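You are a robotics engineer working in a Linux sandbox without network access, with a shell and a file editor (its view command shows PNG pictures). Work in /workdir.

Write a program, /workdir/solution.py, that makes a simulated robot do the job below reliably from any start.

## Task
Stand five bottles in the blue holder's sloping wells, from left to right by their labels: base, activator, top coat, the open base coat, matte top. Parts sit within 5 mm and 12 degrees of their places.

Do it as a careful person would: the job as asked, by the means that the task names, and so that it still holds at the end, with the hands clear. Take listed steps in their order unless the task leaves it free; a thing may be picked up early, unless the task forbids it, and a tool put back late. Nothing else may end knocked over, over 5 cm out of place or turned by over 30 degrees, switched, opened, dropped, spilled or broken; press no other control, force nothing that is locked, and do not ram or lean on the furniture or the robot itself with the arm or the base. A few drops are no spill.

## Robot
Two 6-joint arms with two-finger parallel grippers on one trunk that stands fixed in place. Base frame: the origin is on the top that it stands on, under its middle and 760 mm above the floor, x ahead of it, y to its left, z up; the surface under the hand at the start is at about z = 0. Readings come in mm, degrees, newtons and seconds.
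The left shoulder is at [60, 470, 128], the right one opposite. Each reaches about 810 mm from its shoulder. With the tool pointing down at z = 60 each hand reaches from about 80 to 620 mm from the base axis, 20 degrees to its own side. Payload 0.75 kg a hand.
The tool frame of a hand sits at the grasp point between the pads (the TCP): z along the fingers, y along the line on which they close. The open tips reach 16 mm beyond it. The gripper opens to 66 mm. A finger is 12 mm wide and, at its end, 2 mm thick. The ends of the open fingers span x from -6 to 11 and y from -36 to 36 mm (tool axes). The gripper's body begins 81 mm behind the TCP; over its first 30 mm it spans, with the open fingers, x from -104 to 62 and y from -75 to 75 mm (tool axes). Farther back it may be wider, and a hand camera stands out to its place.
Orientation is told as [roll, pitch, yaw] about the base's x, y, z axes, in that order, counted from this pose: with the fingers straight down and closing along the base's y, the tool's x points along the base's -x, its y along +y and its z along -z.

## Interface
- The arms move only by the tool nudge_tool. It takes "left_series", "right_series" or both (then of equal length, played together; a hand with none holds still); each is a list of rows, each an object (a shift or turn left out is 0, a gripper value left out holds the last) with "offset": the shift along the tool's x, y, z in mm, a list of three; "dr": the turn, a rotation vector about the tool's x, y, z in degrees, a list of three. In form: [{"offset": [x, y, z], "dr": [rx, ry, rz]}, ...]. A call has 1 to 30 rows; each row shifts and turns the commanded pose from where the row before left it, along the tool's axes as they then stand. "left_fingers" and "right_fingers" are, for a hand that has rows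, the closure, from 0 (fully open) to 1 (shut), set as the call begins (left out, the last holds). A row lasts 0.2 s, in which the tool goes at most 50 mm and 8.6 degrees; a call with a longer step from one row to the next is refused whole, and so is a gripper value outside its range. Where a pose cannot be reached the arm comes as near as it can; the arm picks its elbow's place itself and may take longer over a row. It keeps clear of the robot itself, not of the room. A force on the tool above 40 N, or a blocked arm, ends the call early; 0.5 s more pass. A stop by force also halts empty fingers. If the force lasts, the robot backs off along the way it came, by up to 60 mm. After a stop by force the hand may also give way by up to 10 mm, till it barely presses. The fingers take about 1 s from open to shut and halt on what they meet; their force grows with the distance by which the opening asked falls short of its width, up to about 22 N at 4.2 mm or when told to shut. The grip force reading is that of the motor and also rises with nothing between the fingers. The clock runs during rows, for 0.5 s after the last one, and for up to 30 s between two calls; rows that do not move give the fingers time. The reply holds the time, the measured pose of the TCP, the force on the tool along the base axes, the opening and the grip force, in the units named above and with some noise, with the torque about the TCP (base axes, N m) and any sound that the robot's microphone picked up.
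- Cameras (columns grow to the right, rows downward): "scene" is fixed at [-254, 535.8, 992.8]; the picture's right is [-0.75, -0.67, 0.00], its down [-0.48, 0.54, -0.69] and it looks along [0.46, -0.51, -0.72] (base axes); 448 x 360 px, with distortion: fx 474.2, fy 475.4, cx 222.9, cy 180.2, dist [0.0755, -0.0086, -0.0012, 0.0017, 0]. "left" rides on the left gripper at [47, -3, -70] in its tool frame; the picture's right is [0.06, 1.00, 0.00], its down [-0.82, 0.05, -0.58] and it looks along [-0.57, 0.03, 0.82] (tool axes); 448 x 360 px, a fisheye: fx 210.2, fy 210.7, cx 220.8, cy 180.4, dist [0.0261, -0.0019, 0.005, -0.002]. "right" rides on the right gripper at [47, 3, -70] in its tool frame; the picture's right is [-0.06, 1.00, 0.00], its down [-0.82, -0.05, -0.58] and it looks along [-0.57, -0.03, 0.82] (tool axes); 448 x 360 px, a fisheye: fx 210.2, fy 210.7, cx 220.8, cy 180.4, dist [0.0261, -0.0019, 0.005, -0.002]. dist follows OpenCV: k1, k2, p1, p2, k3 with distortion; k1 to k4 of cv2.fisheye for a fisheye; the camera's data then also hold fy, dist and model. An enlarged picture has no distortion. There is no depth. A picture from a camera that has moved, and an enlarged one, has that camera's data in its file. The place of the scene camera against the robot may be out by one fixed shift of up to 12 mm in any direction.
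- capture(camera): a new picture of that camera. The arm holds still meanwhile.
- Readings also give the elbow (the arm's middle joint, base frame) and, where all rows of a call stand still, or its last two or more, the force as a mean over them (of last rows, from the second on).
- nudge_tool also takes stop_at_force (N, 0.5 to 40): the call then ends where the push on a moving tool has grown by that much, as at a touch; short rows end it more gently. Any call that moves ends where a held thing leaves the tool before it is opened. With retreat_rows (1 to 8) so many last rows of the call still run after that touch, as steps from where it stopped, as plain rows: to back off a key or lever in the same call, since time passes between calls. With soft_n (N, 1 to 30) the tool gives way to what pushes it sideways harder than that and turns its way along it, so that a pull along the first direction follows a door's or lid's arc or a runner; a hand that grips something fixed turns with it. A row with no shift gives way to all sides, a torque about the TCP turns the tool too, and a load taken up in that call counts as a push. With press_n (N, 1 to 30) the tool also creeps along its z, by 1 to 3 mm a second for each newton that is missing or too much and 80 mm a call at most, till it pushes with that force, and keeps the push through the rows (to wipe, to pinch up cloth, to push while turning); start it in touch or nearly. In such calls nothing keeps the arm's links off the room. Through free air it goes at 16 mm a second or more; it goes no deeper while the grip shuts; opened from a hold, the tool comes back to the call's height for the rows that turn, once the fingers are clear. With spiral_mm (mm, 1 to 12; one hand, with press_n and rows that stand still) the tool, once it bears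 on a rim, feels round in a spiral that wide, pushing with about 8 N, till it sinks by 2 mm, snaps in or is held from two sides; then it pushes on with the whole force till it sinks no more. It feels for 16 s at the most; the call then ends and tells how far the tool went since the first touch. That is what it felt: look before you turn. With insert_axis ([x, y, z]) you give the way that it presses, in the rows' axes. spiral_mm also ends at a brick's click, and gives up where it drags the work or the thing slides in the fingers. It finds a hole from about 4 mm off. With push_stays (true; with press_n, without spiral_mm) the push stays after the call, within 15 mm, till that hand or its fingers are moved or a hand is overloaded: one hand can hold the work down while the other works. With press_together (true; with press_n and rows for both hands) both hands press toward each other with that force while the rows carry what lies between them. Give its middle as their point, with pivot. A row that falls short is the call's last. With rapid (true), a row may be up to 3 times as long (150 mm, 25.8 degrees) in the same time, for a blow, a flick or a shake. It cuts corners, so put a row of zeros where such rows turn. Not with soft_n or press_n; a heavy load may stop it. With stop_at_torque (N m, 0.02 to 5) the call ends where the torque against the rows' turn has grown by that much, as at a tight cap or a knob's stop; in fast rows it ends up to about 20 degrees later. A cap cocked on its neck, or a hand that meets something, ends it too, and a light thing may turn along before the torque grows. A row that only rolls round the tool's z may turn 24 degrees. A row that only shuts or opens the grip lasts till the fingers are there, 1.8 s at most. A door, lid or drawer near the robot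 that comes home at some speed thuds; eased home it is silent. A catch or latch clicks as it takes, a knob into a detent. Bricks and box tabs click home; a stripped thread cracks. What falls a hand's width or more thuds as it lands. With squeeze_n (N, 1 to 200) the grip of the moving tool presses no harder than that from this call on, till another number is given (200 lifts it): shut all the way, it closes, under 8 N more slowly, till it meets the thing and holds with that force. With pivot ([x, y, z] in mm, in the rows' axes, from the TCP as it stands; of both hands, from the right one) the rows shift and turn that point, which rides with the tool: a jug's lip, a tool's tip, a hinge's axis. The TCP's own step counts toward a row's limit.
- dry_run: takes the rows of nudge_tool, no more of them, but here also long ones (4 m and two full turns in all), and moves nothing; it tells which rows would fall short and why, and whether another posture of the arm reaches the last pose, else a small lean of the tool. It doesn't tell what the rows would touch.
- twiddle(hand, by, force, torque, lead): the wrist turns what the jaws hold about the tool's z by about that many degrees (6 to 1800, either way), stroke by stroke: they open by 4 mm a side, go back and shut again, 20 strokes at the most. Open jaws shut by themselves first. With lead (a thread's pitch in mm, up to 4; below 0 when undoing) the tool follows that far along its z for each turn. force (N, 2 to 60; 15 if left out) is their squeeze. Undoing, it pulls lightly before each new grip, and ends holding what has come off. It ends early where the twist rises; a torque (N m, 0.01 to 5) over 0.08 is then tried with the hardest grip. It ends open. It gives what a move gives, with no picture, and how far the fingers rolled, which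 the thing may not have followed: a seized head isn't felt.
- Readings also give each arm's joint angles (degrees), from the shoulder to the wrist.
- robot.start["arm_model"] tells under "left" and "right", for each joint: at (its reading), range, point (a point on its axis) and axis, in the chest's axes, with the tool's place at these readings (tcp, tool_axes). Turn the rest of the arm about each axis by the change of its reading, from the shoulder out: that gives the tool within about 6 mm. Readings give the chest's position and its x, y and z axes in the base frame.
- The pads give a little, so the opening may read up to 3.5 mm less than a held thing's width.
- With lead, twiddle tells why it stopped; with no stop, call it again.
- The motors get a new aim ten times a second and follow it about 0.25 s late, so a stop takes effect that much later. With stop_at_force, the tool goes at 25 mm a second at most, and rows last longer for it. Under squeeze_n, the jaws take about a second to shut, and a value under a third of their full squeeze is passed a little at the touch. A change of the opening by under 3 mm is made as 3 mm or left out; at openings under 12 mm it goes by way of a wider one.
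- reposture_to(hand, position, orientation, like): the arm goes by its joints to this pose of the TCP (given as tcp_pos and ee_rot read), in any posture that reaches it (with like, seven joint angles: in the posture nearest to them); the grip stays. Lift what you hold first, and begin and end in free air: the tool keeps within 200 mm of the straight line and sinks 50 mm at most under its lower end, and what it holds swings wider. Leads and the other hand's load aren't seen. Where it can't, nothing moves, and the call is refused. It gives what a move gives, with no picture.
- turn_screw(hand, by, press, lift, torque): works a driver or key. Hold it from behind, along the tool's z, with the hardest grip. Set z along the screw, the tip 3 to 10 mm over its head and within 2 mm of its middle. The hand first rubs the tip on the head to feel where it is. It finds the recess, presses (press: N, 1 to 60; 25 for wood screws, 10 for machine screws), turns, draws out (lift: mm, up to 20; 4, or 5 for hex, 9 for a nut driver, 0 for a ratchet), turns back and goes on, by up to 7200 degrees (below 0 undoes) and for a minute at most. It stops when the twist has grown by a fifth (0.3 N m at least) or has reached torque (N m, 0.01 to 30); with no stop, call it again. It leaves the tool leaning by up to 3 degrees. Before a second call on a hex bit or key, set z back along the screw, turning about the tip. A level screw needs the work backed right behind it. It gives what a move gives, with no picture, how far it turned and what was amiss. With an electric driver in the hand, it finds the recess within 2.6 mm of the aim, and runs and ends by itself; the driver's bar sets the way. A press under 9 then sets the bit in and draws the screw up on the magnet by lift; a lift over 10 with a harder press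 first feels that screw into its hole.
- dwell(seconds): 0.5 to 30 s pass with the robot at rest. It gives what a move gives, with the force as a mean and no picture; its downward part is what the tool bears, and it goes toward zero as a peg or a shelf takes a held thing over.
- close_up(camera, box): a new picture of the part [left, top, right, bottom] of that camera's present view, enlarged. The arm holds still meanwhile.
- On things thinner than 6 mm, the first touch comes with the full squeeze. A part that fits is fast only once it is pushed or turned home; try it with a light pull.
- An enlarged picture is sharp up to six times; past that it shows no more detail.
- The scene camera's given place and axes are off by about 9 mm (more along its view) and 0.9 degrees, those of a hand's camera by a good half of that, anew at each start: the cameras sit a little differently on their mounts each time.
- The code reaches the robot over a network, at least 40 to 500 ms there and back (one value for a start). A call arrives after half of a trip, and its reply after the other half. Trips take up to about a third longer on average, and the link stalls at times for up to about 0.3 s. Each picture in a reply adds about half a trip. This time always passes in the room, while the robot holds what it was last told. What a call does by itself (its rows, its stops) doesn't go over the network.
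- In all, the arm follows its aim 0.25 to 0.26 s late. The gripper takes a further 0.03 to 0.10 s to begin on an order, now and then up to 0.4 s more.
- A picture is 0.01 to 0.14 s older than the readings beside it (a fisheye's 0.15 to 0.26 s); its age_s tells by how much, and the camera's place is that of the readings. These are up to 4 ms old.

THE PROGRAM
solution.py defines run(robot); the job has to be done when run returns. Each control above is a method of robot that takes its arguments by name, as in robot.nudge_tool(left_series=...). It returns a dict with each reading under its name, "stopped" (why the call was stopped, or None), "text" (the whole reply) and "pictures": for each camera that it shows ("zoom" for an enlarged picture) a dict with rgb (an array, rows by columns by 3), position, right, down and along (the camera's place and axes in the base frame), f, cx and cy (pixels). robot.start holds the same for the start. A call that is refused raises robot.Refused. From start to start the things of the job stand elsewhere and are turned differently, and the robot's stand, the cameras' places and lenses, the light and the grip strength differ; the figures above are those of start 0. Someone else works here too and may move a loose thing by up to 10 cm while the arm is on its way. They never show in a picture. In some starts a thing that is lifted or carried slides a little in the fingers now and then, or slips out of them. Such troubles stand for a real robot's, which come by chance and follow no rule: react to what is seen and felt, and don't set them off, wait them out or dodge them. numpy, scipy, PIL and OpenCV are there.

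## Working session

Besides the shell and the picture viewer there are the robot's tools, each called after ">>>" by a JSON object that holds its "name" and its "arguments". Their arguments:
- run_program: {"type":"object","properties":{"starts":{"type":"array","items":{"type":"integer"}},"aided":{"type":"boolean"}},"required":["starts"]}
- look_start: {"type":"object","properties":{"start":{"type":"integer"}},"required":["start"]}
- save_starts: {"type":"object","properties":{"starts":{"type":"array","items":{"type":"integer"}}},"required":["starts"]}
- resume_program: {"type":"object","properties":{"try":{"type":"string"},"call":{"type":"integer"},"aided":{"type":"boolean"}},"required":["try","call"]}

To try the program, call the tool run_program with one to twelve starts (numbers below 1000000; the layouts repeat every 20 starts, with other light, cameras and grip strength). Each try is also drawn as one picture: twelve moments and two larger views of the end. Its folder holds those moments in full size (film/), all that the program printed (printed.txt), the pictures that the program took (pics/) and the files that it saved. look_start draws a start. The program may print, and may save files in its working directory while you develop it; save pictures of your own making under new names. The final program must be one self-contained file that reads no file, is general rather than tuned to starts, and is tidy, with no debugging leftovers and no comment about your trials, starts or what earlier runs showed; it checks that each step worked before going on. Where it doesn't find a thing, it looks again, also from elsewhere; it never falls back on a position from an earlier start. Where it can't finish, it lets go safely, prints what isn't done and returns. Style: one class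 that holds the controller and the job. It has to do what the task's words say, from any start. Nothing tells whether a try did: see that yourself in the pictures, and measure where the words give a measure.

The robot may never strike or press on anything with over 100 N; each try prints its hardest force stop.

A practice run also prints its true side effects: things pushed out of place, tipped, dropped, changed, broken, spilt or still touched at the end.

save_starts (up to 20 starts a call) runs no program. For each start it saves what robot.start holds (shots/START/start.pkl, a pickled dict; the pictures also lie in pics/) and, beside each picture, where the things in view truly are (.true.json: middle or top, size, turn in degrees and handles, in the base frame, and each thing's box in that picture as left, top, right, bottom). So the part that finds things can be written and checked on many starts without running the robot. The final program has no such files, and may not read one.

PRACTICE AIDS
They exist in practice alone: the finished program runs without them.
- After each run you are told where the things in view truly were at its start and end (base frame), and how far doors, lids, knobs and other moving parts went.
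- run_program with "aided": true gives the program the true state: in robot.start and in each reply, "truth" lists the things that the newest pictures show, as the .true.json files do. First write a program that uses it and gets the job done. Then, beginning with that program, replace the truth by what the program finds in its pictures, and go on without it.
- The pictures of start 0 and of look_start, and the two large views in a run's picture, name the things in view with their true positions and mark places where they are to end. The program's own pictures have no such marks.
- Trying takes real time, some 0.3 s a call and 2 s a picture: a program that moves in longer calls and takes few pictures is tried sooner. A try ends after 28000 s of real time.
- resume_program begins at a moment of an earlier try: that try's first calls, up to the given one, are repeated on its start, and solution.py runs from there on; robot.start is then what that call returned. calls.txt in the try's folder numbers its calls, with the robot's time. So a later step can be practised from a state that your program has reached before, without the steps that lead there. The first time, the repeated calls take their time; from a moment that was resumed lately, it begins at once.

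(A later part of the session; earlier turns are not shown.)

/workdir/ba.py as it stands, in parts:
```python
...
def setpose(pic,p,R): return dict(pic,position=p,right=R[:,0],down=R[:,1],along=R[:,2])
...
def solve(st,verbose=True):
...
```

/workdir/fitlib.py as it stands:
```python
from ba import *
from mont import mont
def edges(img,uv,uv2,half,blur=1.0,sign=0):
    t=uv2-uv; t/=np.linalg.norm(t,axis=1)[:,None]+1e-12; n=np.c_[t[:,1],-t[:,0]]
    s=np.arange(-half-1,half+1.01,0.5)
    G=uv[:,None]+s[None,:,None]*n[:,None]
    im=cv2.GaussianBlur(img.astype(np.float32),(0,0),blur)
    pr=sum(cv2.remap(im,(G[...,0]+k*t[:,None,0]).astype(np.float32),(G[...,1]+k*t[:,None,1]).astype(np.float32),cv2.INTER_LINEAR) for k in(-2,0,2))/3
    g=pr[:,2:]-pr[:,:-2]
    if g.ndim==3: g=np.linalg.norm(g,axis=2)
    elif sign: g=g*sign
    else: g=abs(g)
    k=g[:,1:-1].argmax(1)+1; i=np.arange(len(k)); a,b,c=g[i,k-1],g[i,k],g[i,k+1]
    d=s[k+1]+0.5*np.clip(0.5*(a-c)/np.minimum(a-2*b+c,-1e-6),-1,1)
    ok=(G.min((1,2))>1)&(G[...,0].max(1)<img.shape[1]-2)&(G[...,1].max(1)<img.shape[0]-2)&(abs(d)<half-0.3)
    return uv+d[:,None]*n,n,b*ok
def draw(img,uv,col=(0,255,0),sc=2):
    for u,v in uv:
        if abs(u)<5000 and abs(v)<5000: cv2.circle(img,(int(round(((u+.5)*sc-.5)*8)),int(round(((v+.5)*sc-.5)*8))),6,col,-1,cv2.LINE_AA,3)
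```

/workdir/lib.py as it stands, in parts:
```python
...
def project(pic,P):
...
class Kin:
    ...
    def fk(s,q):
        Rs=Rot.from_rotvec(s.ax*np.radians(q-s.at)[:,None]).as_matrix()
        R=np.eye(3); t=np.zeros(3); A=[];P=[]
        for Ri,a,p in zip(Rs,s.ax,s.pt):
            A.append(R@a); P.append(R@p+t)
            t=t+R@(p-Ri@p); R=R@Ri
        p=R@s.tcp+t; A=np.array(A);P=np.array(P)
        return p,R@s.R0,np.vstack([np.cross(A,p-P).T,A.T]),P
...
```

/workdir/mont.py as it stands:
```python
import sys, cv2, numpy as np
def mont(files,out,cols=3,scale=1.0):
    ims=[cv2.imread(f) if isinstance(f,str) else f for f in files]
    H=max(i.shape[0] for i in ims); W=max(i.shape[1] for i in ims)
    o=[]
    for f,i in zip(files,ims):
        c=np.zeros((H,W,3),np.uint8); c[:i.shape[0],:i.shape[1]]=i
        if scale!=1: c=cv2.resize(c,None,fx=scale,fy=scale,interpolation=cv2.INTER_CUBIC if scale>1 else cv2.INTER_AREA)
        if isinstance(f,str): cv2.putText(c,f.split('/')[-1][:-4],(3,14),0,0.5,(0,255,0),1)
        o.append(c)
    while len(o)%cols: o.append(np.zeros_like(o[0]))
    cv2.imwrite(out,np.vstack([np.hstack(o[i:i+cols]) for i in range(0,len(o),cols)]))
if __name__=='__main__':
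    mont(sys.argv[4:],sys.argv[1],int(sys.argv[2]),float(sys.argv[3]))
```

>>> {"name": "run_program", "arguments": {"starts": [3]}}

```text
start 3: the program ran to its end; ended at 101 s after 139 calls; force stops 0; side effects: none; picture: runs/007_start3/film.png
truly, at the start (base frame, mm): dip base bottle middle [223.0, 107.0, 26.0], turned -56.0 degrees; activator bottle middle [209.0, -54.0, 26.0], turned -89.0 degrees; top coat bottle middle [314.0, 133.0, 26.0], turned -70.0 degrees; base coat gel bottle middle [290.0, -162.0, 26.0], turned -82.0 degrees; matte top coat bottle middle [209.0, 25.0, 26.0], turned -62.0 degrees; top coat brush cap middle [314.0, 133.0, 42.0], turned -70.0 degrees; dip base brush cap middle [223.0, 107.0, 42.0], turned -56.0 degrees; base coat gel brush cap middle [334.0, -64.0, 9.0], turned 25.0 degrees; activator brush cap middle [209.0, -54.0, 42.0], turned -89.0 degrees; green-stand nail tip middle [311.0, -246.0, 36.0], turned -20.0 degrees; lilac powder lid middle [325.0, 225.0, 28.0], turned -75.0 degrees; glitter finger rest middle [319.0, 2.0, 11.0], turned -90.0 degrees; gold-stand nail tip middle [236.0, -216.0, 36.0], turned -28.0 degrees; hexagon bottle holder middle [412.0, 0.0, 15.0], turned -90.0 degrees; matte top coat brush cap middle [209.0, 25.0, 40.0], turned -62.0 degrees; teal marble ink brush cap middle [435.0, -265.0, 40.0], turned -115.0 degrees
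truly, at the end (base frame, mm): dip base bottle middle [223.0, 107.0, 26.0], turned -56.0 degrees; activator bottle middle [209.0, -54.0, 26.0], turned -89.0 degrees; top coat bottle middle [314.0, 133.0, 26.0], turned -70.0 degrees; base coat gel bottle middle [290.0, -162.0, 26.0], turned -82.0 degrees; matte top coat bottle middle [209.0, 25.0, 26.0], turned -62.0 degrees; activator brush cap middle [209.0, -54.0, 42.0], turned -89.0 degrees; matte top coat brush cap middle [209.0, 25.0, 40.0], turned -62.0 degrees; dip base brush cap middle [223.0, 107.0, 42.0], turned -56.0 degrees; lilac powder lid middle [325.0, 225.0, 28.0], turned -75.0 degrees; glitter finger rest middle [319.0, 2.0, 11.0], turned -90.0 degrees; dip tray middle [325.0, 325.0, 8.0], turned -10.0 degrees; buffing block middle [235.0, 265.0, 13.0], turned -102.0 degrees; lilac powder jar middle [325.0, 225.0, 15.0], turned -75.0 degrees; top coat brush cap middle [314.0, 133.0, 42.0], turned -70.0 degrees; gold-stand nail tip middle [236.0, -216.0, 36.0], turned -28.0 degrees; white powder lid middle [415.0, 235.0, 28.0], turned -65.0 degrees
 right cmd [385. -40. 150.] err [-0.2 -1.2 -2.8] rot [-0.3  0.3 -0.2] F [-1.5, -2.5, -1.4] gap 66.0 0.0 q [56.5, 33.6, 0.0, 56.9, -10.0, 83.4, 57.3] None
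 right cmd [385. -40. 150.] err [-0.1 -0.9 -2.6] rot [-0.3  0.2 -0.2] F [-0.9, -2.0, -1.3] gap 33.0 0.0 q [56.5, 33.6, 0.0, 56.9, -10.0, 83.4, 57.3] None
 right cmd [385. -40. 150.] err [ 0.  -0.7 -2.3] rot [-0.3  0.2 -0.2] F [-1.8, -1.0, -1.3] gap 17.9 0.0 q [56.6, 33.6, 0.0, 56.8, -10.0, 83.5, 57.3] None
 right cmd [385. -40. 150.] err [ 0.  -0.7 -2.1] rot [-0.3  0.2 -0.2] F [-1.1, -0.7, -0.3] gap 0.0 25.7 q [56.6, 33.6, 0.0, 56.7, -10.0, 83.5, 57.3] None
 right cmd [ 227.2 -162.   141. ] err [-0.6 -1.5  7.1] rot [ 0.7 -0.5 -0.2] F [0.8, 0.2, 0.7] gap 66.0 0.0 q [80.6, -4.7, 0.0, 118.5, -39.1, 65.1, 97.7] None
 right cmd [ 221.5 -219.4  121. ] err [ 0.7 -0.7 -2.1] rot [-0.4 -0.3  0.1] F [0.7, 1.1, 0.5] gap 66.0 0.1 q [73.8, -27.5, 0.0, 153.0, -70.0, 27.2, 90.6] None
 right cmd [ 273.2 -257.5  112.9] err [-36.2  27.    2.8] rot [ -3.5   1.6 -28.5] F [1.0, 1.9, 0.2] gap 66.0 0.1 q [55.8, -30.5, 0.0, 156.4, -48.7, 4.5, 51.3] None
 right cmd [ 169.6 -162.1  129.3] err [-1.1 -4.9 -1. ] rot [-0.5  0.7  0.3] F [-2.2, -1.6, -0.7] gap 66.0 0.0 q [70.0, -26.8, 0.0, 153.1, -45.6, -0.7, 45.8] None
 right cmd [ 134.3 -116.7  147.9] err [ 1.  -0.   0.9] rot [ 0.1 -0.3  0.3] F [1.0, -2.4, -0.6] gap 66.0 0.0 q [97.2, -11.1, 0.0, 129.9, -54.2, 47.4, 90.3] None
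 right cmd [133.2 -18.8 156. ] err [-0.5 -1.1  0.5] rot [0.2 0.3 0.1] F [-0.1, -3.1, -0.8] gap 66.0 0.0 q [95.5, 9.1, 0.0, 101.4, -42.8, 58.7, 85.1] None
```

```bash
cd /workdir; python3 -c "
from lib import *
np.set_printoptions(suppress=True,linewidth=200)
log=pickle.load(open('runs/007_start3/log.pkl','rb')); K=Kin(log[0][2],'right')
out=pickle.load(open('runs/007_start3/steps.pkl','rb'))
q=K.at
def ik(p,R,q):
    for i in range(8):
        pc,Rc,J,_=K.fk(q); q=q+np.degrees(np.linalg.solve(J,np.r_[p-pc,Rot.from_matrix(R@Rc.T).as_rotvec()]))
    return q
q=K.ik(out[0][0],out[0][1],q)[0]
for p,R,(pm,Rm),F in out:
    print(p-[385,-40,150],(pm-[385,-40,150]).round(1),(ik(p,R,q)-q).round(2),(ik(pm,Rm,q)-ik(p,R,q)).round(2),F)
"; ls runs/007_start3/pics/*zoom.png | wc -l;  python3 mont.py v/a.png 4 1.0 $(ls runs/007_start3/pics/*zoom.png | sed -n '13,23p;24p;26p;28p;30p;34p')
```

```text
[1.2 0.  0. ] [-0.3 -2.5  1. ] [-0.  0. -0.  0.  0. -0.] [-0.05 -0.39  0.44  0.09  0.36 -0.05] [-2.3, -3.2, -0.1]
[2.4 0.  0. ] [ 0.5 -1.   1.2] [-0.11  0.18 -0.3   0.02  0.11 -0.13] [ 0.07 -0.32  0.3   0.11  0.23  0.06] [-2.2, -4.2, -0.9]
[3.6 0.  0. ] [ 1.2 -0.2  1.4] [-0.22  0.35 -0.61  0.03  0.21 -0.26] [ 0.18 -0.35  0.32  0.06  0.12  0.16] [-3.1, -4.6, -0.4]
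[4.8 0.  0. ] [2.9 0.  2. ] [-0.33  0.53 -0.92  0.05  0.32 -0.4 ] [ 0.13 -0.29  0.1   0.12  0.19  0.18] [-2.7, -4.0, -0.4]
[6. 0. 0.] [ 3.9 -0.5  1.3] [-0.44  0.71 -1.23  0.06  0.43 -0.53] [ 0.13 -0.37  0.38  0.07  0.07  0.12] [-2.3, -4.4, -0.6]
[7.2 0.  0. ] [ 4.7 -0.1  2.1] [-0.55  0.9  -1.55  0.08  0.54 -0.66] [ 0.2  -0.47  0.41  0.03  0.01  0.18] [-2.9, -3.5, -0.8]
[8.4 0.  0. ] [6.8 0.2 1.2] [-0.66  1.08 -1.86  0.09  0.66 -0.79] [ 0.14 -0.26  0.22  0.03 -0.    0.23] [-3.1, -4.6, -1.3]
[7.2 0.  0. ] [6.8 0.2 1.3] [-0.55  0.9  -1.55  0.08  0.54 -0.66] [ 0.03 -0.07 -0.12  0.04  0.13  0.09] [-1.0, -3.1, -1.3]
[6. 0. 0.] [6.9 0.3 1.2] [-0.44  0.71 -1.23  0.06  0.43 -0.53] [-0.08  0.15 -0.48  0.06  0.25 -0.05] [-0.1, 0.3, 1.1]
[4.8 0.  0. ] [ 6.3 -0.2  0.4] [-0.33  0.53 -0.92  0.05  0.32 -0.4 ] [-0.16  0.31 -0.63  0.05  0.42 -0.22] [2.4, 1.7, 1.3]
[3.6 0.  0. ] [ 5.5 -0.5 -1.2] [-0.22  0.35 -0.61  0.03  0.21 -0.26] [-0.23  0.56 -0.78  0.12  0.59 -0.28] [1.8, 2.0, 1.0]
[2.4 0.  0. ] [ 4.1 -0.7 -3. ] [-0.11  0.18 -0.3   0.02  0.11 -0.13] [-0.22  0.69 -0.66  0.08  0.58 -0.22] [1.8, 2.9, 1.3]
[1.2 0.  0. ] [ 3.4 -0.1 -3.2] [-0.  0. -0.  0.  0. -0.] [-0.23  0.89 -0.98  0.09  0.68 -0.25] [2.8, 3.1, 1.7]
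[0. 0. 0.] [ 1.5 -0.3 -6.7] [ 0.11 -0.17  0.3  -0.02 -0.1   0.13] [-0.18  1.08 -0.65  0.08  0.55 -0.11] [2.2, 4.8, 1.0]
[-1.2  0.   0. ] [-0.1 -0.2 -8.6] [ 0.22 -0.35  0.6  -0.03 -0.21  0.26] [-0.15  1.15 -0.43  0.11  0.38 -0.14] [2.8, 4.4, 1.8]
[-2.4  0.   0. ] [-1.2  0.4 -8.7] [ 0.33 -0.52  0.89 -0.05 -0.31  0.4 ] [-0.12  1.3  -0.66  0.12  0.47 -0.13] [2.5, 3.8, 0.5]
[-3.6  0.   0. ] [ -2.5   0.6 -10.6] [ 0.45 -0.69  1.18 -0.06 -0.41  0.53] [-0.11  1.46 -0.59  0.14  0.38 -0.08] [2.4, 3.7, 0.4]
[-4.8  0.   0. ] [ -3.5  -0.1 -10.6] [ 0.56 -0.86  1.47 -0.08 -0.51  0.66] [-0.17  1.33 -0.37  0.15  0.27 -0.13] [3.4, 5.0, 0.3]
[-6.  0.  0.] [ -4.9   0.3 -10.4] [ 0.67 -1.03  1.76 -0.09 -0.6   0.8 ] [-0.13  1.39 -0.5   0.15  0.35 -0.1 ] [3.2, 5.2, 1.9]
[-7.2  0.   0. ] [ -5.7  -0.1 -10.2] [ 0.78 -1.19  2.04 -0.11 -0.7   0.93] [-0.2   1.36 -0.48  0.16  0.35 -0.16] [3.3, 4.7, 1.6]
[-8.4  0.   0. ] [ -7.3   0.2 -10.7] [ 0.9  -1.36  2.33 -0.12 -0.79  1.06] [-0.14  1.37 -0.4   0.15  0.27 -0.09] [3.7, 3.8, -0.1]
[-7.2  0.   0. ] [ -7.4   0.2 -10.6] [ 0.78 -1.19  2.04 -0.11 -0.7   0.93] [-0.02  1.19 -0.11  0.14  0.19  0.05] [2.8, 5.3, 0.4]
[-6.  0.  0.] [ -7.4   0.1 -10.4] [ 0.67 -1.03  1.76 -0.09 -0.6   0.8 ] [0.09 1.   0.18 0.12 0.11 0.17] [2.0, 2.2, -0.8]
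[-4.8  0.   0. ] [ -7.4   0.  -10.2] [ 0.56 -0.86  1.47 -0.08 -0.51  0.66] [ 0.23  0.76  0.56  0.02 -0.06  0.34] [-1.7, -0.3, -0.8]
[-3.6  0.   0. ] [-6.3 -0.6 -9.5] [ 0.45 -0.69  1.18 -0.06 -0.41  0.53] [ 0.2   0.61  0.68  0.02 -0.04  0.31] [-0.5, -0.7, -1.2]
[-2.4  0.   0. ] [-4.3  0.2 -6.2] [ 0.33 -0.52  0.89 -0.05 -0.31  0.4 ] [ 0.18  0.43  0.4  -0.01 -0.08  0.23] [-1.4, -2.0, -1.8]
[-1.2  0.   0. ] [-2.9  0.  -4.3] [ 0.22 -0.35  0.6  -0.03 -0.21  0.26] [ 0.15  0.22  0.41  0.01 -0.09  0.25] [-1.2, -2.6, -0.6]
[0. 0. 0.] [-1.7 -0.2 -3.4] [ 0.11 -0.17  0.3  -0.02 -0.1   0.13] [ 0.15  0.04  0.55 -0.02 -0.2   0.25] [-2.0, -2.8, -2.0]
[0.  1.2 0. ] [-0.6  1.1  1.2] [ 0.18  0.09 -0.16 -0.02  0.1   0.17] [ 0.03 -0.17  0.06  0.04  0.04  0.11] [-1.9, -3.3, -1.6]
[0.  2.4 0. ] [-0.2  1.6  1.6] [ 0.26  0.36 -0.62 -0.02  0.3   0.21] [-0.04 -0.25  0.13  0.04  0.07  0.13] [-2.5, -4.0, -1.2]
[0.  3.6 0. ] [-0.3  2.   1.9] [ 0.33  0.63 -1.08 -0.03  0.51  0.25] [-0.06 -0.37  0.27 -0.01  0.12  0.12] [-2.2, -3.8, -1.1]
[0.  4.8 0. ] [0.6 3.7 1.4] [ 0.4   0.9  -1.55 -0.03  0.71  0.28] [-0.11 -0.12 -0.06 -0.01  0.19  0.05] [-2.8, -5.0, -1.9]
[0. 6. 0.] [0.5 3.9 1.4] [ 0.47  1.18 -2.03 -0.04  0.92  0.32] [-0.18 -0.45  0.51  0.05 -0.14  0.02] [-2.4, -3.8, -1.2]
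[0.  7.2 0. ] [1.  5.8 1.6] [ 0.55  1.45 -2.51 -0.04  1.14  0.36] [-0.19 -0.21  0.06  0.06  0.07 -0.02] [-2.4, -4.2, -1.1]
[0.  8.4 0. ] [0.4 6.4 1.4] [ 0.62  1.73 -3.   -0.05  1.36  0.39] [-0.17 -0.46  0.54  0.06 -0.17 -0.06] [-1.9, -4.0, -0.9]
[0.  7.2 0. ] [0.4 6.5 1.5] [ 0.55  1.45 -2.51 -0.04  1.14  0.36] [-0.1  -0.16 -0.01  0.06  0.08 -0.03] [-2.5, -3.6, -1.3]
[0. 6. 0.] [0.4 6.5 1.5] [ 0.47  1.18 -2.03 -0.04  0.92  0.32] [-0.02  0.12 -0.5   0.05  0.3   0.  ] [0.0, 0.2, -0.5]
[0.  4.8 0. ] [-0.1  6.  -0.1] [ 0.4   0.9  -1.55 -0.03  0.71  0.28] [ 0.1   0.49 -0.84 -0.04  0.6   0.13] [1.2, 2.3, 1.8]
[0.  3.6 0. ] [-0.7  5.6 -2.7] [ 0.33  0.63 -1.08 -0.03  0.51  0.25] [ 0.17  0.82 -0.94  0.02  0.65  0.15] [2.1, 2.8, 0.9]
[0.  2.4 0. ] [-1.1  4.7 -5.2] [ 0.26  0.36 -0.62 -0.02  0.3   0.21] [ 0.24  1.01 -0.8  -0.    0.54  0.17] [1.5, 3.4, 0.7]
[0.  1.2 0. ] [-0.8  3.1 -7.1] [ 0.18  0.09 -0.16 -0.02  0.1   0.17] [ 0.19  1.3  -0.96  0.    0.77  0.14] [2.5, 3.6, 0.5]
[0. 0. 0.] [ -1.6   2.3 -10.1] [ 0.11 -0.17  0.3  -0.02 -0.1   0.13] [ 0.29  1.46 -0.68 -0.03  0.55  0.22] [3.0, 6.2, 0.9]
[ 0.  -1.2  0. ] [ -1.3   0.7 -10.5] [ 0.04 -0.44  0.75 -0.01 -0.3   0.09] [ 0.24  1.43 -0.55 -0.04  0.46  0.29] [3.4, 5.0, 0.9]
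[ 0.  -2.4  0. ] [ -0.6   0.1 -10.2] [-0.04 -0.7   1.2  -0.01 -0.5   0.05] [ 0.22  1.66 -0.99 -0.03  0.67  0.23] [3.5, 4.9, -0.3]
[ 0.  -3.6  0. ] [ -1.   -0.9 -10.5] [-0.11 -0.96  1.64 -0.   -0.69  0.01] [ 0.25  1.56 -0.77  0.02  0.46  0.27] [2.8, 4.8, 0.6]
[ 0.  -4.8  0. ] [ -0.6  -2.  -10.1] [-0.18 -1.21  2.08  0.   -0.88 -0.03] [ 0.22  1.64 -0.97  0.02  0.58  0.22] [2.9, 5.1, 0.9]
[ 0. -6.  0.] [ -1.7  -4.  -10.6] [-0.26 -1.47  2.51  0.01 -1.07 -0.08] [ 0.29  1.38 -0.43 -0.05  0.4   0.35] [2.8, 5.4, 0.2]
[ 0.  -7.2  0. ] [ -1.4  -5.7 -10.3] [-0.33 -1.72  2.94  0.01 -1.26 -0.12] [ 0.24  1.32 -0.36 -0.05  0.39  0.3 ] [3.7, 3.7, -0.4]
[ 0.  -8.4  0. ] [-0.9 -7.3 -9.8] [-0.41 -1.97  3.36  0.02 -1.44 -0.16] [ 0.15  1.24 -0.32  0.01  0.34  0.3 ] [3.2, 5.0, 0.4]
[ 0.  -7.2  0. ] [-0.9 -7.4 -9.7] [-0.33 -1.72  2.94  0.01 -1.26 -0.12] [0.07 0.96 0.12 0.01 0.16 0.24] [0.7, 1.2, -1.1]
[ 0. -6.  0.] [-0.5 -7.2 -8.8] [-0.26 -1.47  2.51  0.01 -1.07 -0.08] [-0.02  0.68  0.44 -0.01 -0.03  0.17] [-0.9, -1.3, -1.7]
[ 0.  -4.8  0. ] [-0.4 -6.6 -7.2] [-0.18 -1.21  2.08  0.   -0.88 -0.03] [-0.06  0.43  0.57 -0.03 -0.06  0.12] [-0.8, -2.4, -1.4]
[ 0.  -3.6  0. ] [ 0.3 -5.4 -3.7] [-0.11 -0.96  1.64 -0.   -0.69  0.01] [-0.14  0.13  0.44  0.03 -0.07  0.05] [-1.3, -2.1, -0.5]
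[ 0.  -2.4  0. ] [ 0.6 -4.2 -1. ] [-0.04 -0.7   1.2  -0.01 -0.5   0.05] [-0.15 -0.07  0.3  -0.04  0.01  0.1 ] [-1.3, -3.2, -1.2]
[ 0.  -1.2  0. ] [ 0.8 -3.3  1. ] [ 0.04 -0.44  0.75 -0.01 -0.3   0.09] [-0.19 -0.31  0.34 -0.   -0.03  0.01] [-2.2, -3.5, -0.6]
[0. 0. 0.] [-0.1 -1.9  1.9] [ 0.11 -0.17  0.3  -0.02 -0.1   0.13] [-0.1  -0.41  0.35  0.    0.06 -0.01] [-2.4, -3.7, -2.1]
[0.  0.  1.2] [ 0.2 -1.4  1.8] [ 0.11 -0.17  0.07 -0.01  0.12  0.09] [-0.1  -0.26  0.34 -0.   -0.07  0.01] [-2.7, -4.7, -0.2]
[0.  0.  2.4] [ 0.3 -0.8  4. ] [ 0.11 -0.17 -0.16 -0.01  0.35  0.05] [-0.07 -0.1  -0.14 -0.01  0.26  0.09] [-3.1, -3.2, -1.4]
[0.  0.  3.6] [ 0.3 -0.7  4.1] [ 0.11 -0.17 -0.4  -0.    0.58  0.01] [-0.06 -0.08  0.04 -0.01  0.06  0.13] [-2.1, -2.4, -0.6]
[0.  0.  4.8] [ 0.2 -1.   4.5] [ 0.11 -0.16 -0.63  0.    0.81 -0.03] [-0.07 -0.16  0.34 -0.02 -0.15  0.16] [-2.6, -3.1, -1.2]
[0. 0. 6.] [ 0.2 -0.9  5.1] [ 0.11 -0.16 -0.87  0.01  1.04 -0.07] [-0.08 -0.02  0.18  0.01 -0.01  0.15] [-2.9, -3.2, -0.6]
[0.  0.  7.2] [ 0.2 -1.   6.6] [ 0.11 -0.15 -1.12  0.01  1.27 -0.11] [-0.08 -0.02  0.14  0.    0.06  0.24] [-2.9, -3.1, -0.7]
[0.  0.  8.4] [ 0.  -1.3  7.3] [ 0.11 -0.14 -1.36  0.01  1.5  -0.15] [-0.08 -0.12  0.41  0.   -0.1   0.27] [-2.2, -3.9, -1.5]
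[0.  0.  7.2] [ 0.  -1.2  7.4] [ 0.11 -0.15 -1.12  0.01  1.27 -0.11] [-0.07 -0.09  0.1   0.    0.17  0.23] [-0.9, -1.2, -1.0]
[0. 0. 6.] [ 0.  -1.2  7.4] [ 0.11 -0.16 -0.87  0.01  1.04 -0.07] [-0.07 -0.08 -0.14  0.01  0.4   0.19] [-0.1, -0.9, 0.4]
[0.  0.  4.8] [ 0.4 -0.8  7.3] [ 0.11 -0.16 -0.63  0.    0.81 -0.03] [-0.07 -0.06 -0.38 -0.02  0.47  0.15] [0.0, 0.4, -0.2]
[0.  0.  3.6] [ 0.4 -0.6  5.3] [ 0.11 -0.17 -0.4  -0.    0.58  0.01] [-0.07 -0.04 -0.26 -0.01  0.32  0.08] [1.6, 2.1, 2.2]
[0.  0.  2.4] [ 0.5 -0.3  3.7] [ 0.11 -0.17 -0.16 -0.01  0.35  0.05] [-0.06  0.04 -0.32 -0.01  0.3   0.09] [1.7, 2.2, 1.8]
[0.  0.  1.2] [ 0.5 -0.5  2.6] [ 0.11 -0.17  0.07 -0.01  0.12  0.09] [-0.07 -0.02 -0.23  0.    0.25 -0.02] [0.2, 1.7, 1.4]
[0. 0. 0.] [ 0.5 -0.3  1.4] [ 0.11 -0.17  0.3  -0.02 -0.1   0.13] [-0.06  0.02 -0.31  0.    0.29 -0.01] [1.7, 2.1, 0.8]
[ 0.   0.  -1.2] [ 0.5 -0.3  1.2] [ 0.11 -0.17  0.53 -0.02 -0.33  0.17] [-0.06  0.02 -0.5   0.    0.47 -0.04] [-0.5, -1.4, 0.0]
[ 0.   0.  -2.4] [0.9 0.3 1. ] [ 0.11 -0.17  0.75 -0.02 -0.55  0.21] [-0.07  0.01 -0.65  0.03  0.41 -0.09] [1.4, 2.2, 1.7]
[ 0.   0.  -3.6] [ 0.9  0.3 -0.3] [ 0.11 -0.17  0.98 -0.03 -0.78  0.25] [-0.07  0.   -0.62  0.03  0.39 -0.08] [1.3, 0.4, 0.3]
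[ 0.   0.  -4.8] [ 0.9  0.  -1.2] [ 0.11 -0.16  1.2  -0.03 -1.    0.29] [-0.07 -0.   -0.67 -0.01  0.51 -0.19] [1.3, 0.9, 2.9]
[ 0.  0. -6.] [ 0.8  0.4 -2.6] [ 0.11 -0.16  1.42 -0.04 -1.22  0.33] [-0.07  0.11 -0.85  0.08  0.62 -0.21] [0.9, 1.6, 1.8]
[ 0.   0.  -7.2] [ 0.6  0.1 -4. ] [ 0.11 -0.15  1.64 -0.04 -1.44  0.37] [-0.07  0.02 -0.64  0.08  0.52 -0.19] [0.4, 1.5, 1.1]
[ 0.   0.  -8.4] [ 0.6  0.  -5.7] [ 0.11 -0.14  1.85 -0.05 -1.66  0.41] [-0.06  0.07 -0.63  0.02  0.55 -0.15] [0.8, 1.2, 1.1]
[ 0.   0.  -7.2] [ 0.6  0.  -5.9] [ 0.11 -0.15  1.64 -0.04 -1.44  0.37] [-0.06  0.08 -0.38  0.01  0.29 -0.11] [0.7, 0.2, 0.6]
[ 0.  0. -6.] [ 0.6 -0.1 -6. ] [ 0.11 -0.16  1.42 -0.04 -1.22  0.33] [-0.06  0.06 -0.11  0.01  0.03 -0.07] [0.1, -0.2, 0.9]
[ 0.   0.  -4.8] [ 0.3 -0.4 -6.1] [ 0.11 -0.16  1.2  -0.03 -1.    0.29] [-0.06  0.09  0.09  0.03 -0.04 -0.04] [0.0, -1.4, -1.0]
[ 0.   0.  -3.6] [ 0.  -0.6 -5.6] [ 0.11 -0.17  0.98 -0.03 -0.78  0.25] [-0.06  0.13  0.14  0.06  0.01 -0.02] [-1.9, -2.9, -1.0]
[ 0.   0.  -2.4] [-0.2 -0.9 -5.1] [ 0.11 -0.17  0.75 -0.02 -0.55  0.21] [-0.04  0.11  0.3   0.   -0.05  0.04] [-2.5, -3.7, -0.5]
[ 0.   0.  -1.2] [-0.1 -1.  -4.7] [ 0.11 -0.17  0.53 -0.02 -0.33  0.17] [-0.05  0.1   0.47 -0.   -0.21  0.05] [-0.6, -2.6, -1.4]
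[0. 0. 0.] [-0.3 -1.4 -3.3] [ 0.11 -0.17  0.3  -0.02 -0.1   0.13] [-0.06  0.12  0.38  0.02  0.01  0.12] [-2.5, -2.2, -2.8]
35
```

View /workdir/v/a.png

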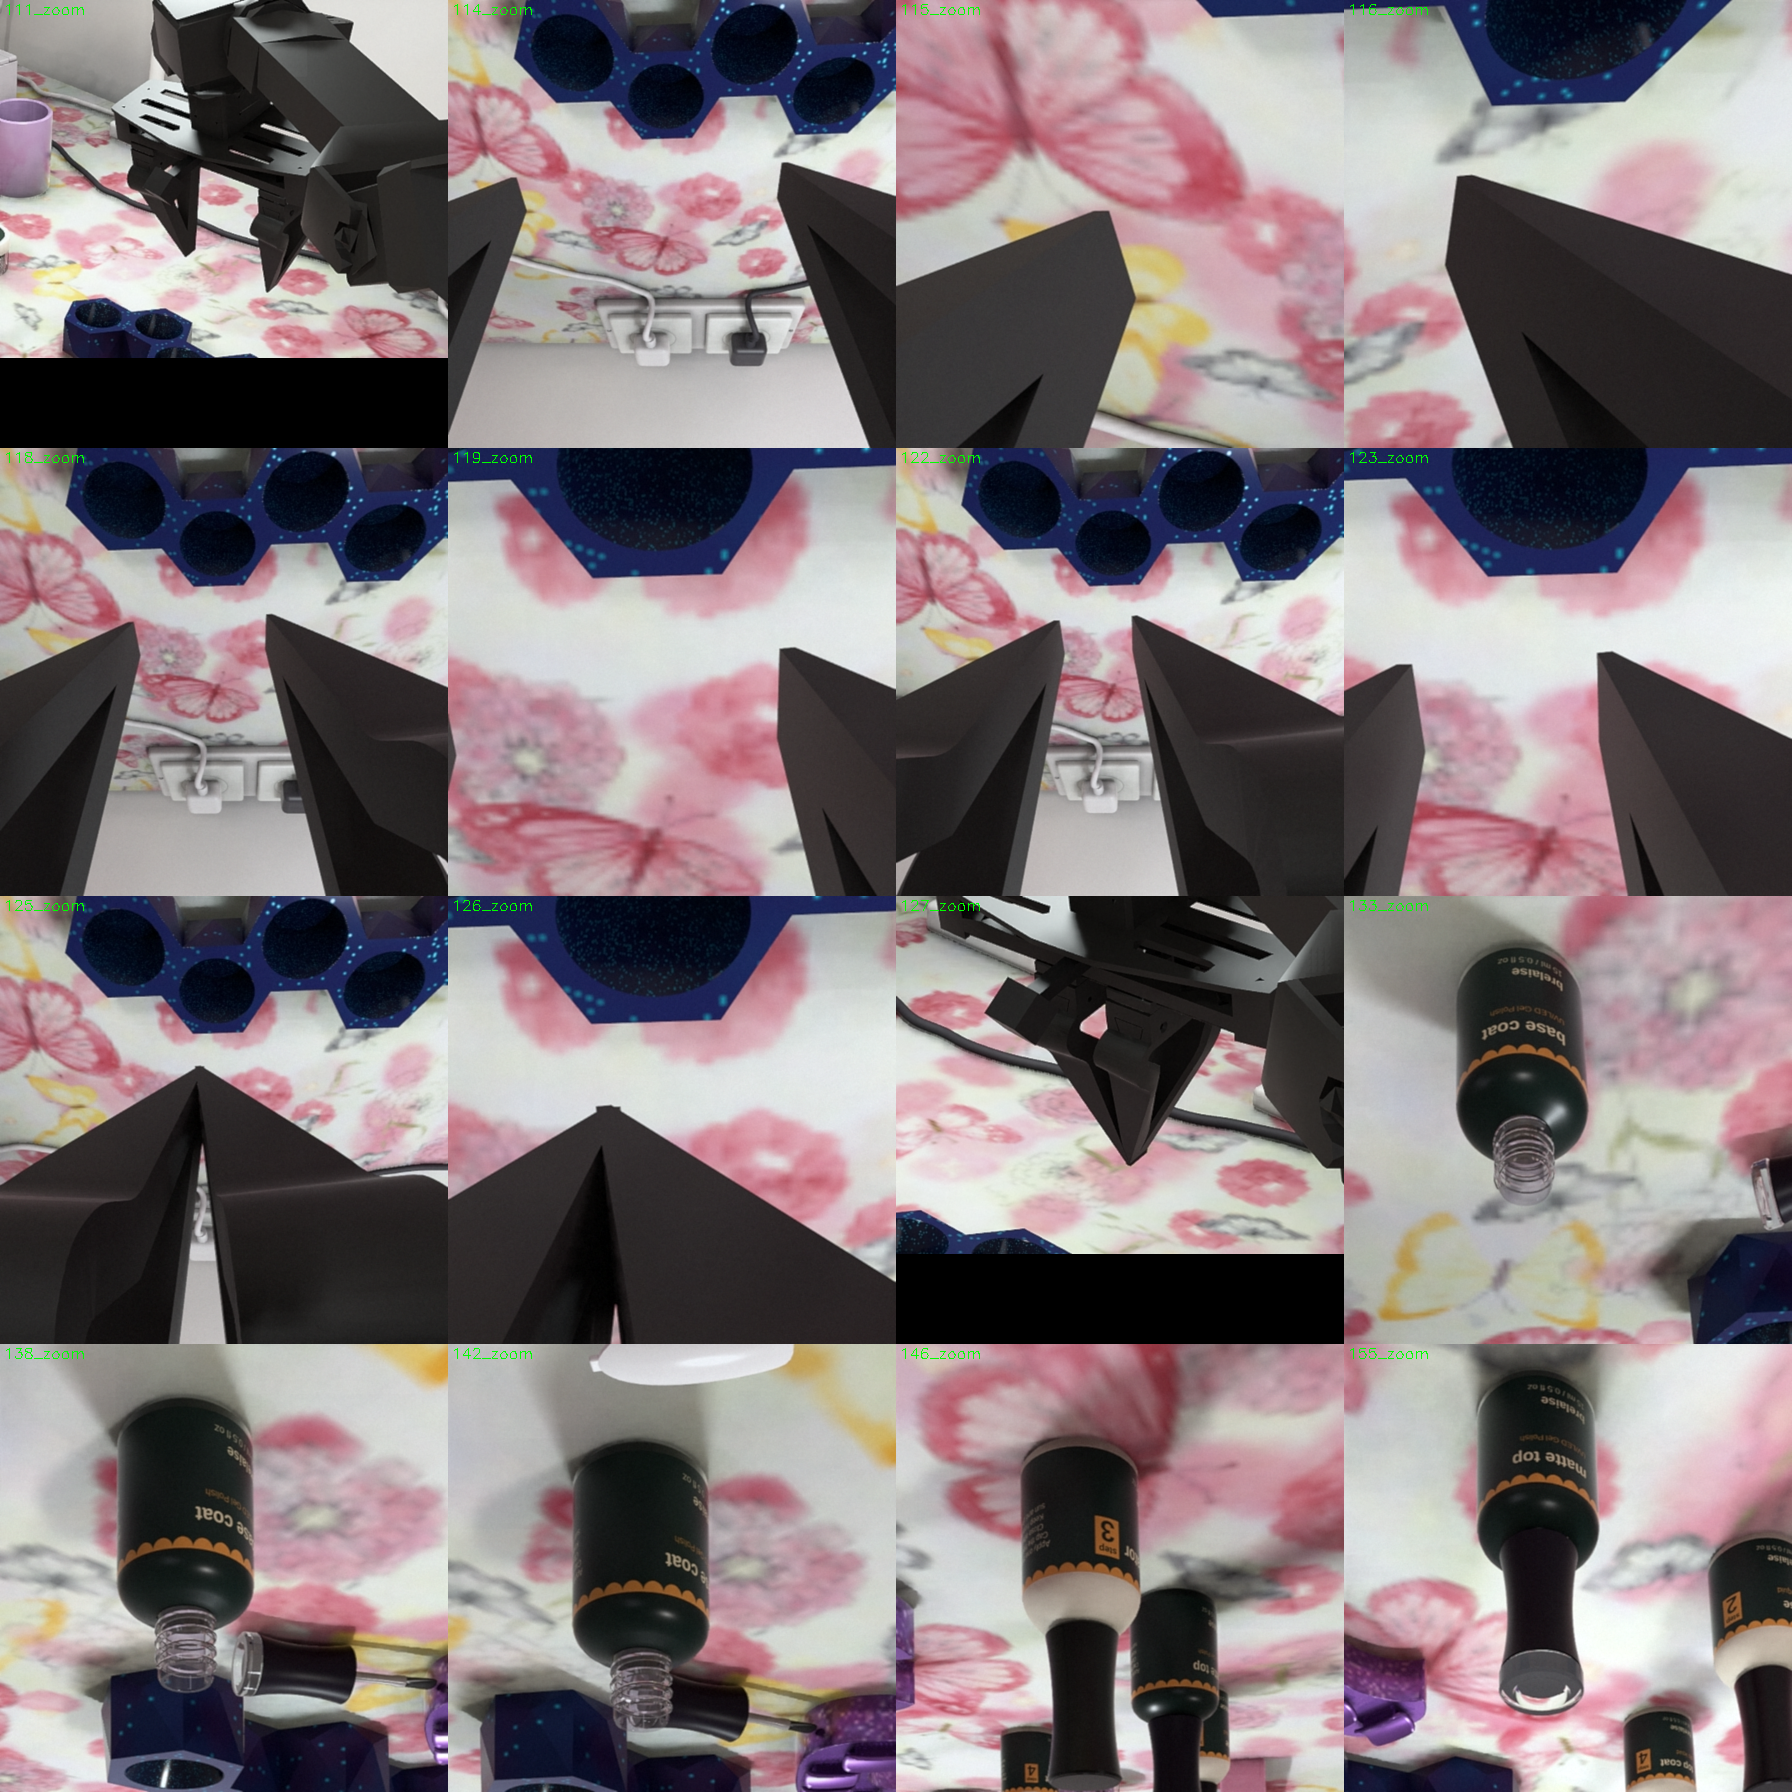

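```bash
cd /workdir; python3 ba.py runs/007_start3 | cut -c1-150
cat > fitb.py <<'EOF'
from fitlib import *
np.set_printoptions(suppress=True,linewidth=200)
s6=pickle.load(open('runs/006_start7/st.pkl','rb')); s7=pickle.load(open('runs/007_start3/st.pkl','rb'))
def pic(s): return setpose(s['pics'][1],s['p'],s['R'])
def side(p,c,res=0.125):
    d=np.r_[c[:2],0]-p['position']; d[2]=0; d/=np.linalg.norm(d); n=np.array([d[1],-d[0],0])
    U,H=np.meshgrid(np.arange(-22,22,res),np.arange(95,-20,-res))
    uv=project(p,np.r_[c[:2],0]+U.reshape(-1,1)*n+H.reshape(-1,1)*[0,0,1]).astype(np.float32).reshape(*U.shape,2)
    return cv2.remap(p['rgb'],uv[...,0],uv[...,1],cv2.INTER_CUBIC)[...,::-1]
if __name__=='__main__':
    o=[side(pic(s7[i]),c) for i,c in [(-5,[290,-162]),(-4,[290,-162]),(-3,[209,-54]),(-2,[209,-54]),(-1,[209,25])]]
    mont(o,'v/a.png',5)
EOF
python3 fitb.py
```

```text
matches 17873 median res 0.1436211705763326
right 1950 [391.8 -39.8 151.2] dcam [ 2.  -1.1 -0.5] dtcp [ 2.9 -5.   0.9] rot [-2.  -1.1 -1.7] in tool [ 2.3 -1.1  1.3] [56.0, 34.5, 0.0, 54.6, -9.9,
right 1952 [386.5 -40.3 143.3] dcam [ 1.7 -0.8 -0. ] dtcp [ 2.8 -4.6  1.6] rot [-2.  -1.3 -1.6] in tool [ 2.3 -1.3  1.2] [56.4, 34.5, 0.0, 56.0, -9.9,
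right 1986 [377.7 -39.8 139.3] dcam [ 1.7 -0.8 -1. ] dtcp [ 2.9 -4.6  0.7] rot [-2.  -1.3 -1.6] in tool [ 2.3 -1.3  1.2] [57.2, 33.7, 0.0, 58.1, -10.0
right 1966 [383.3 -40.2 146.6] dcam [ 1.  -0.9 -2. ] dtcp [ 2.1 -4.7 -0.5] rot [-2.1 -1.3 -1.5] in tool [ 2.4 -1.3  1.1] [56.7, 33.5, 0.0, 57.0, -10.0
right 1977 [385.4 -33.6 151.4] dcam [ 2.2 -0.9 -0.4] dtcp [ 3.2 -4.8  1.1] rot [-2.  -1.2 -1.8] in tool [ 2.3 -1.2  1.3] [57.0, 35.0, 0.0, 53.6, -10.0
right 1983 [383.4 -37.7 139.9] dcam [ 1.5 -0.5 -0.5] dtcp [ 2.6 -4.4  1.2] rot [-2.  -1.3 -1.6] in tool [ 2.3 -1.3  1.2] [56.9, 35.0, 0.0, 55.8, -10.0
right 1963 [384.1 -47.3 140.2] dcam [ 0.7 -1.1 -1.2] dtcp [ 2.  -4.7  0.5] rot [-2.  -1.4 -1.4] in tool [ 2.3 -1.4  1. ] [56.2, 32.9, 0.0, 59.3, -10.0
right 1968 [384.9 -41.9 151.9] dcam [ 2.3 -1.7 -0.5] dtcp [ 3.3 -5.4  1. ] rot [-1.9 -1.2 -1.7] in tool [ 2.3 -1.2  1.2] [56.5, 33.1, 0.0, 56.9, -10.0
right 1988 [385.  -41.3 157.3] dcam [ 2.2 -1.1 -0.2] dtcp [ 3.2 -4.9  1.2] rot [-1.9 -1.1 -1.8] in tool [ 2.2 -1.1  1.3] [56.5, 33.4, 0.0, 55.2, -10.0
right 1943 [385.5 -40.3 151.4] dcam [ 2.  -1.3 -0.2] dtcp [ 3.  -5.1  1.2] rot [-1.9 -1.2 -1.7] in tool [ 2.2 -1.2  1.2] [56.5, 33.5, 0.0, 56.3, -10.0
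right 1938 [385.6 -40.  144.3] dcam [ 1.2 -1.  -0.5] dtcp [ 2.3 -4.7  1.1] rot [-2.  -1.3 -1.6] in tool [ 2.3 -1.3  1.1] [56.5, 33.6, 0.0, 57.5, -10.0
right 1958 [384.7 -41.4 146.7] dcam [ 1.7 -1.  -1. ] dtcp [ 2.8 -4.8  0.6] rot [-2.  -1.3 -1.6] in tool [ 2.3 -1.3  1.2] [56.5, 33.6, 0.0, 57.0, -10.0
right 1854 [384.8 -41.2 147.2] dcam [ 1.7 -1.  -0.9] dtcp [ 2.8 -4.8  0.6] rot [-2.  -1.3 -1.6] in tool [ 2.3 -1.3  1.2] [56.5, 33.6, 0.0, 56.9, -10.0
right 1843 [384.9 -40.9 147.4] dcam [ 1.6 -0.9 -0.9] dtcp [ 2.8 -4.7  0.7] rot [-2.1 -1.3 -1.6] in tool [ 2.3 -1.3  1.2] [56.5, 33.6, 0.0, 56.9, -10.0
right 1852 [385.  -40.7 147.7] dcam [ 1.7 -0.9 -0.8] dtcp [ 2.8 -4.7  0.7] rot [-2.  -1.3 -1.6] in tool [ 2.3 -1.3  1.2] [56.6, 33.6, 0.0, 56.8, -10.0
right 1839 [385.  -40.7 147.9] dcam [ 1.7 -0.9 -0.7] dtcp [ 2.9 -4.7  0.8] rot [-2.  -1.2 -1.6] in tool [ 2.3 -1.2  1.2] [56.6, 33.6, 0.0, 56.7, -10.0
right 2069 [ 226.6 -163.5  148.1] dcam [-0.1  4.   0.8] dtcp [0.9 4.  3.8] rot [-0.2 -2.1  0. ] in tool [ 0.2 -2.1 -0.2] [80.6, -4.7, 0.0, 118.5, -39.
right 781 [ 222.2 -220.1  118.9] dcam [-5.6  2.4 -1.1] dtcp [-6.   3.1  0.2] rot [-0.8 -1.7  0.6] in tool [ 0.6 -0.8 -1.7] [73.8, -27.5, 0.0, 153.0, -
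right 389 [ 237.  -230.5  115.7] dcam [-9.4  0.5 -3.3] dtcp [-9.9  0.8 -4.1] rot [-2.3 -1.9  0.7] in tool [ 1.3  0.6 -2.7] [55.8, -30.5, 0.0, 156.4, -
right 466 [ 168.5 -167.   128.3] dcam [-8.3 -0.8 -3.8] dtcp [-9.2 -0.5 -5.1] rot [-1.5 -1.6  0.8] in tool [ 0.6  0.9 -2.1] [70.0, -26.8, 0.0, 153.1, -
right 747 [ 135.3 -116.7  148.8] dcam [-2.8  4.8  0.9] dtcp [-2.6  5.3  3.4] rot [ 0.3 -1.9  0.3] in tool [ 0.5 -1.6 -1. ] [97.2, -11.1, 0.0, 129.9, -
right 334 [132.7 -19.9 156.5] dcam [-0.6  5.2  1.8] dtcp [0.4 5.  4.6] rot [ 0.1 -2.1 -0.2] in tool [ 0.8 -1.9 -0.4] [95.5, 9.1, 0.0, 101.4, -42.8, 58
```

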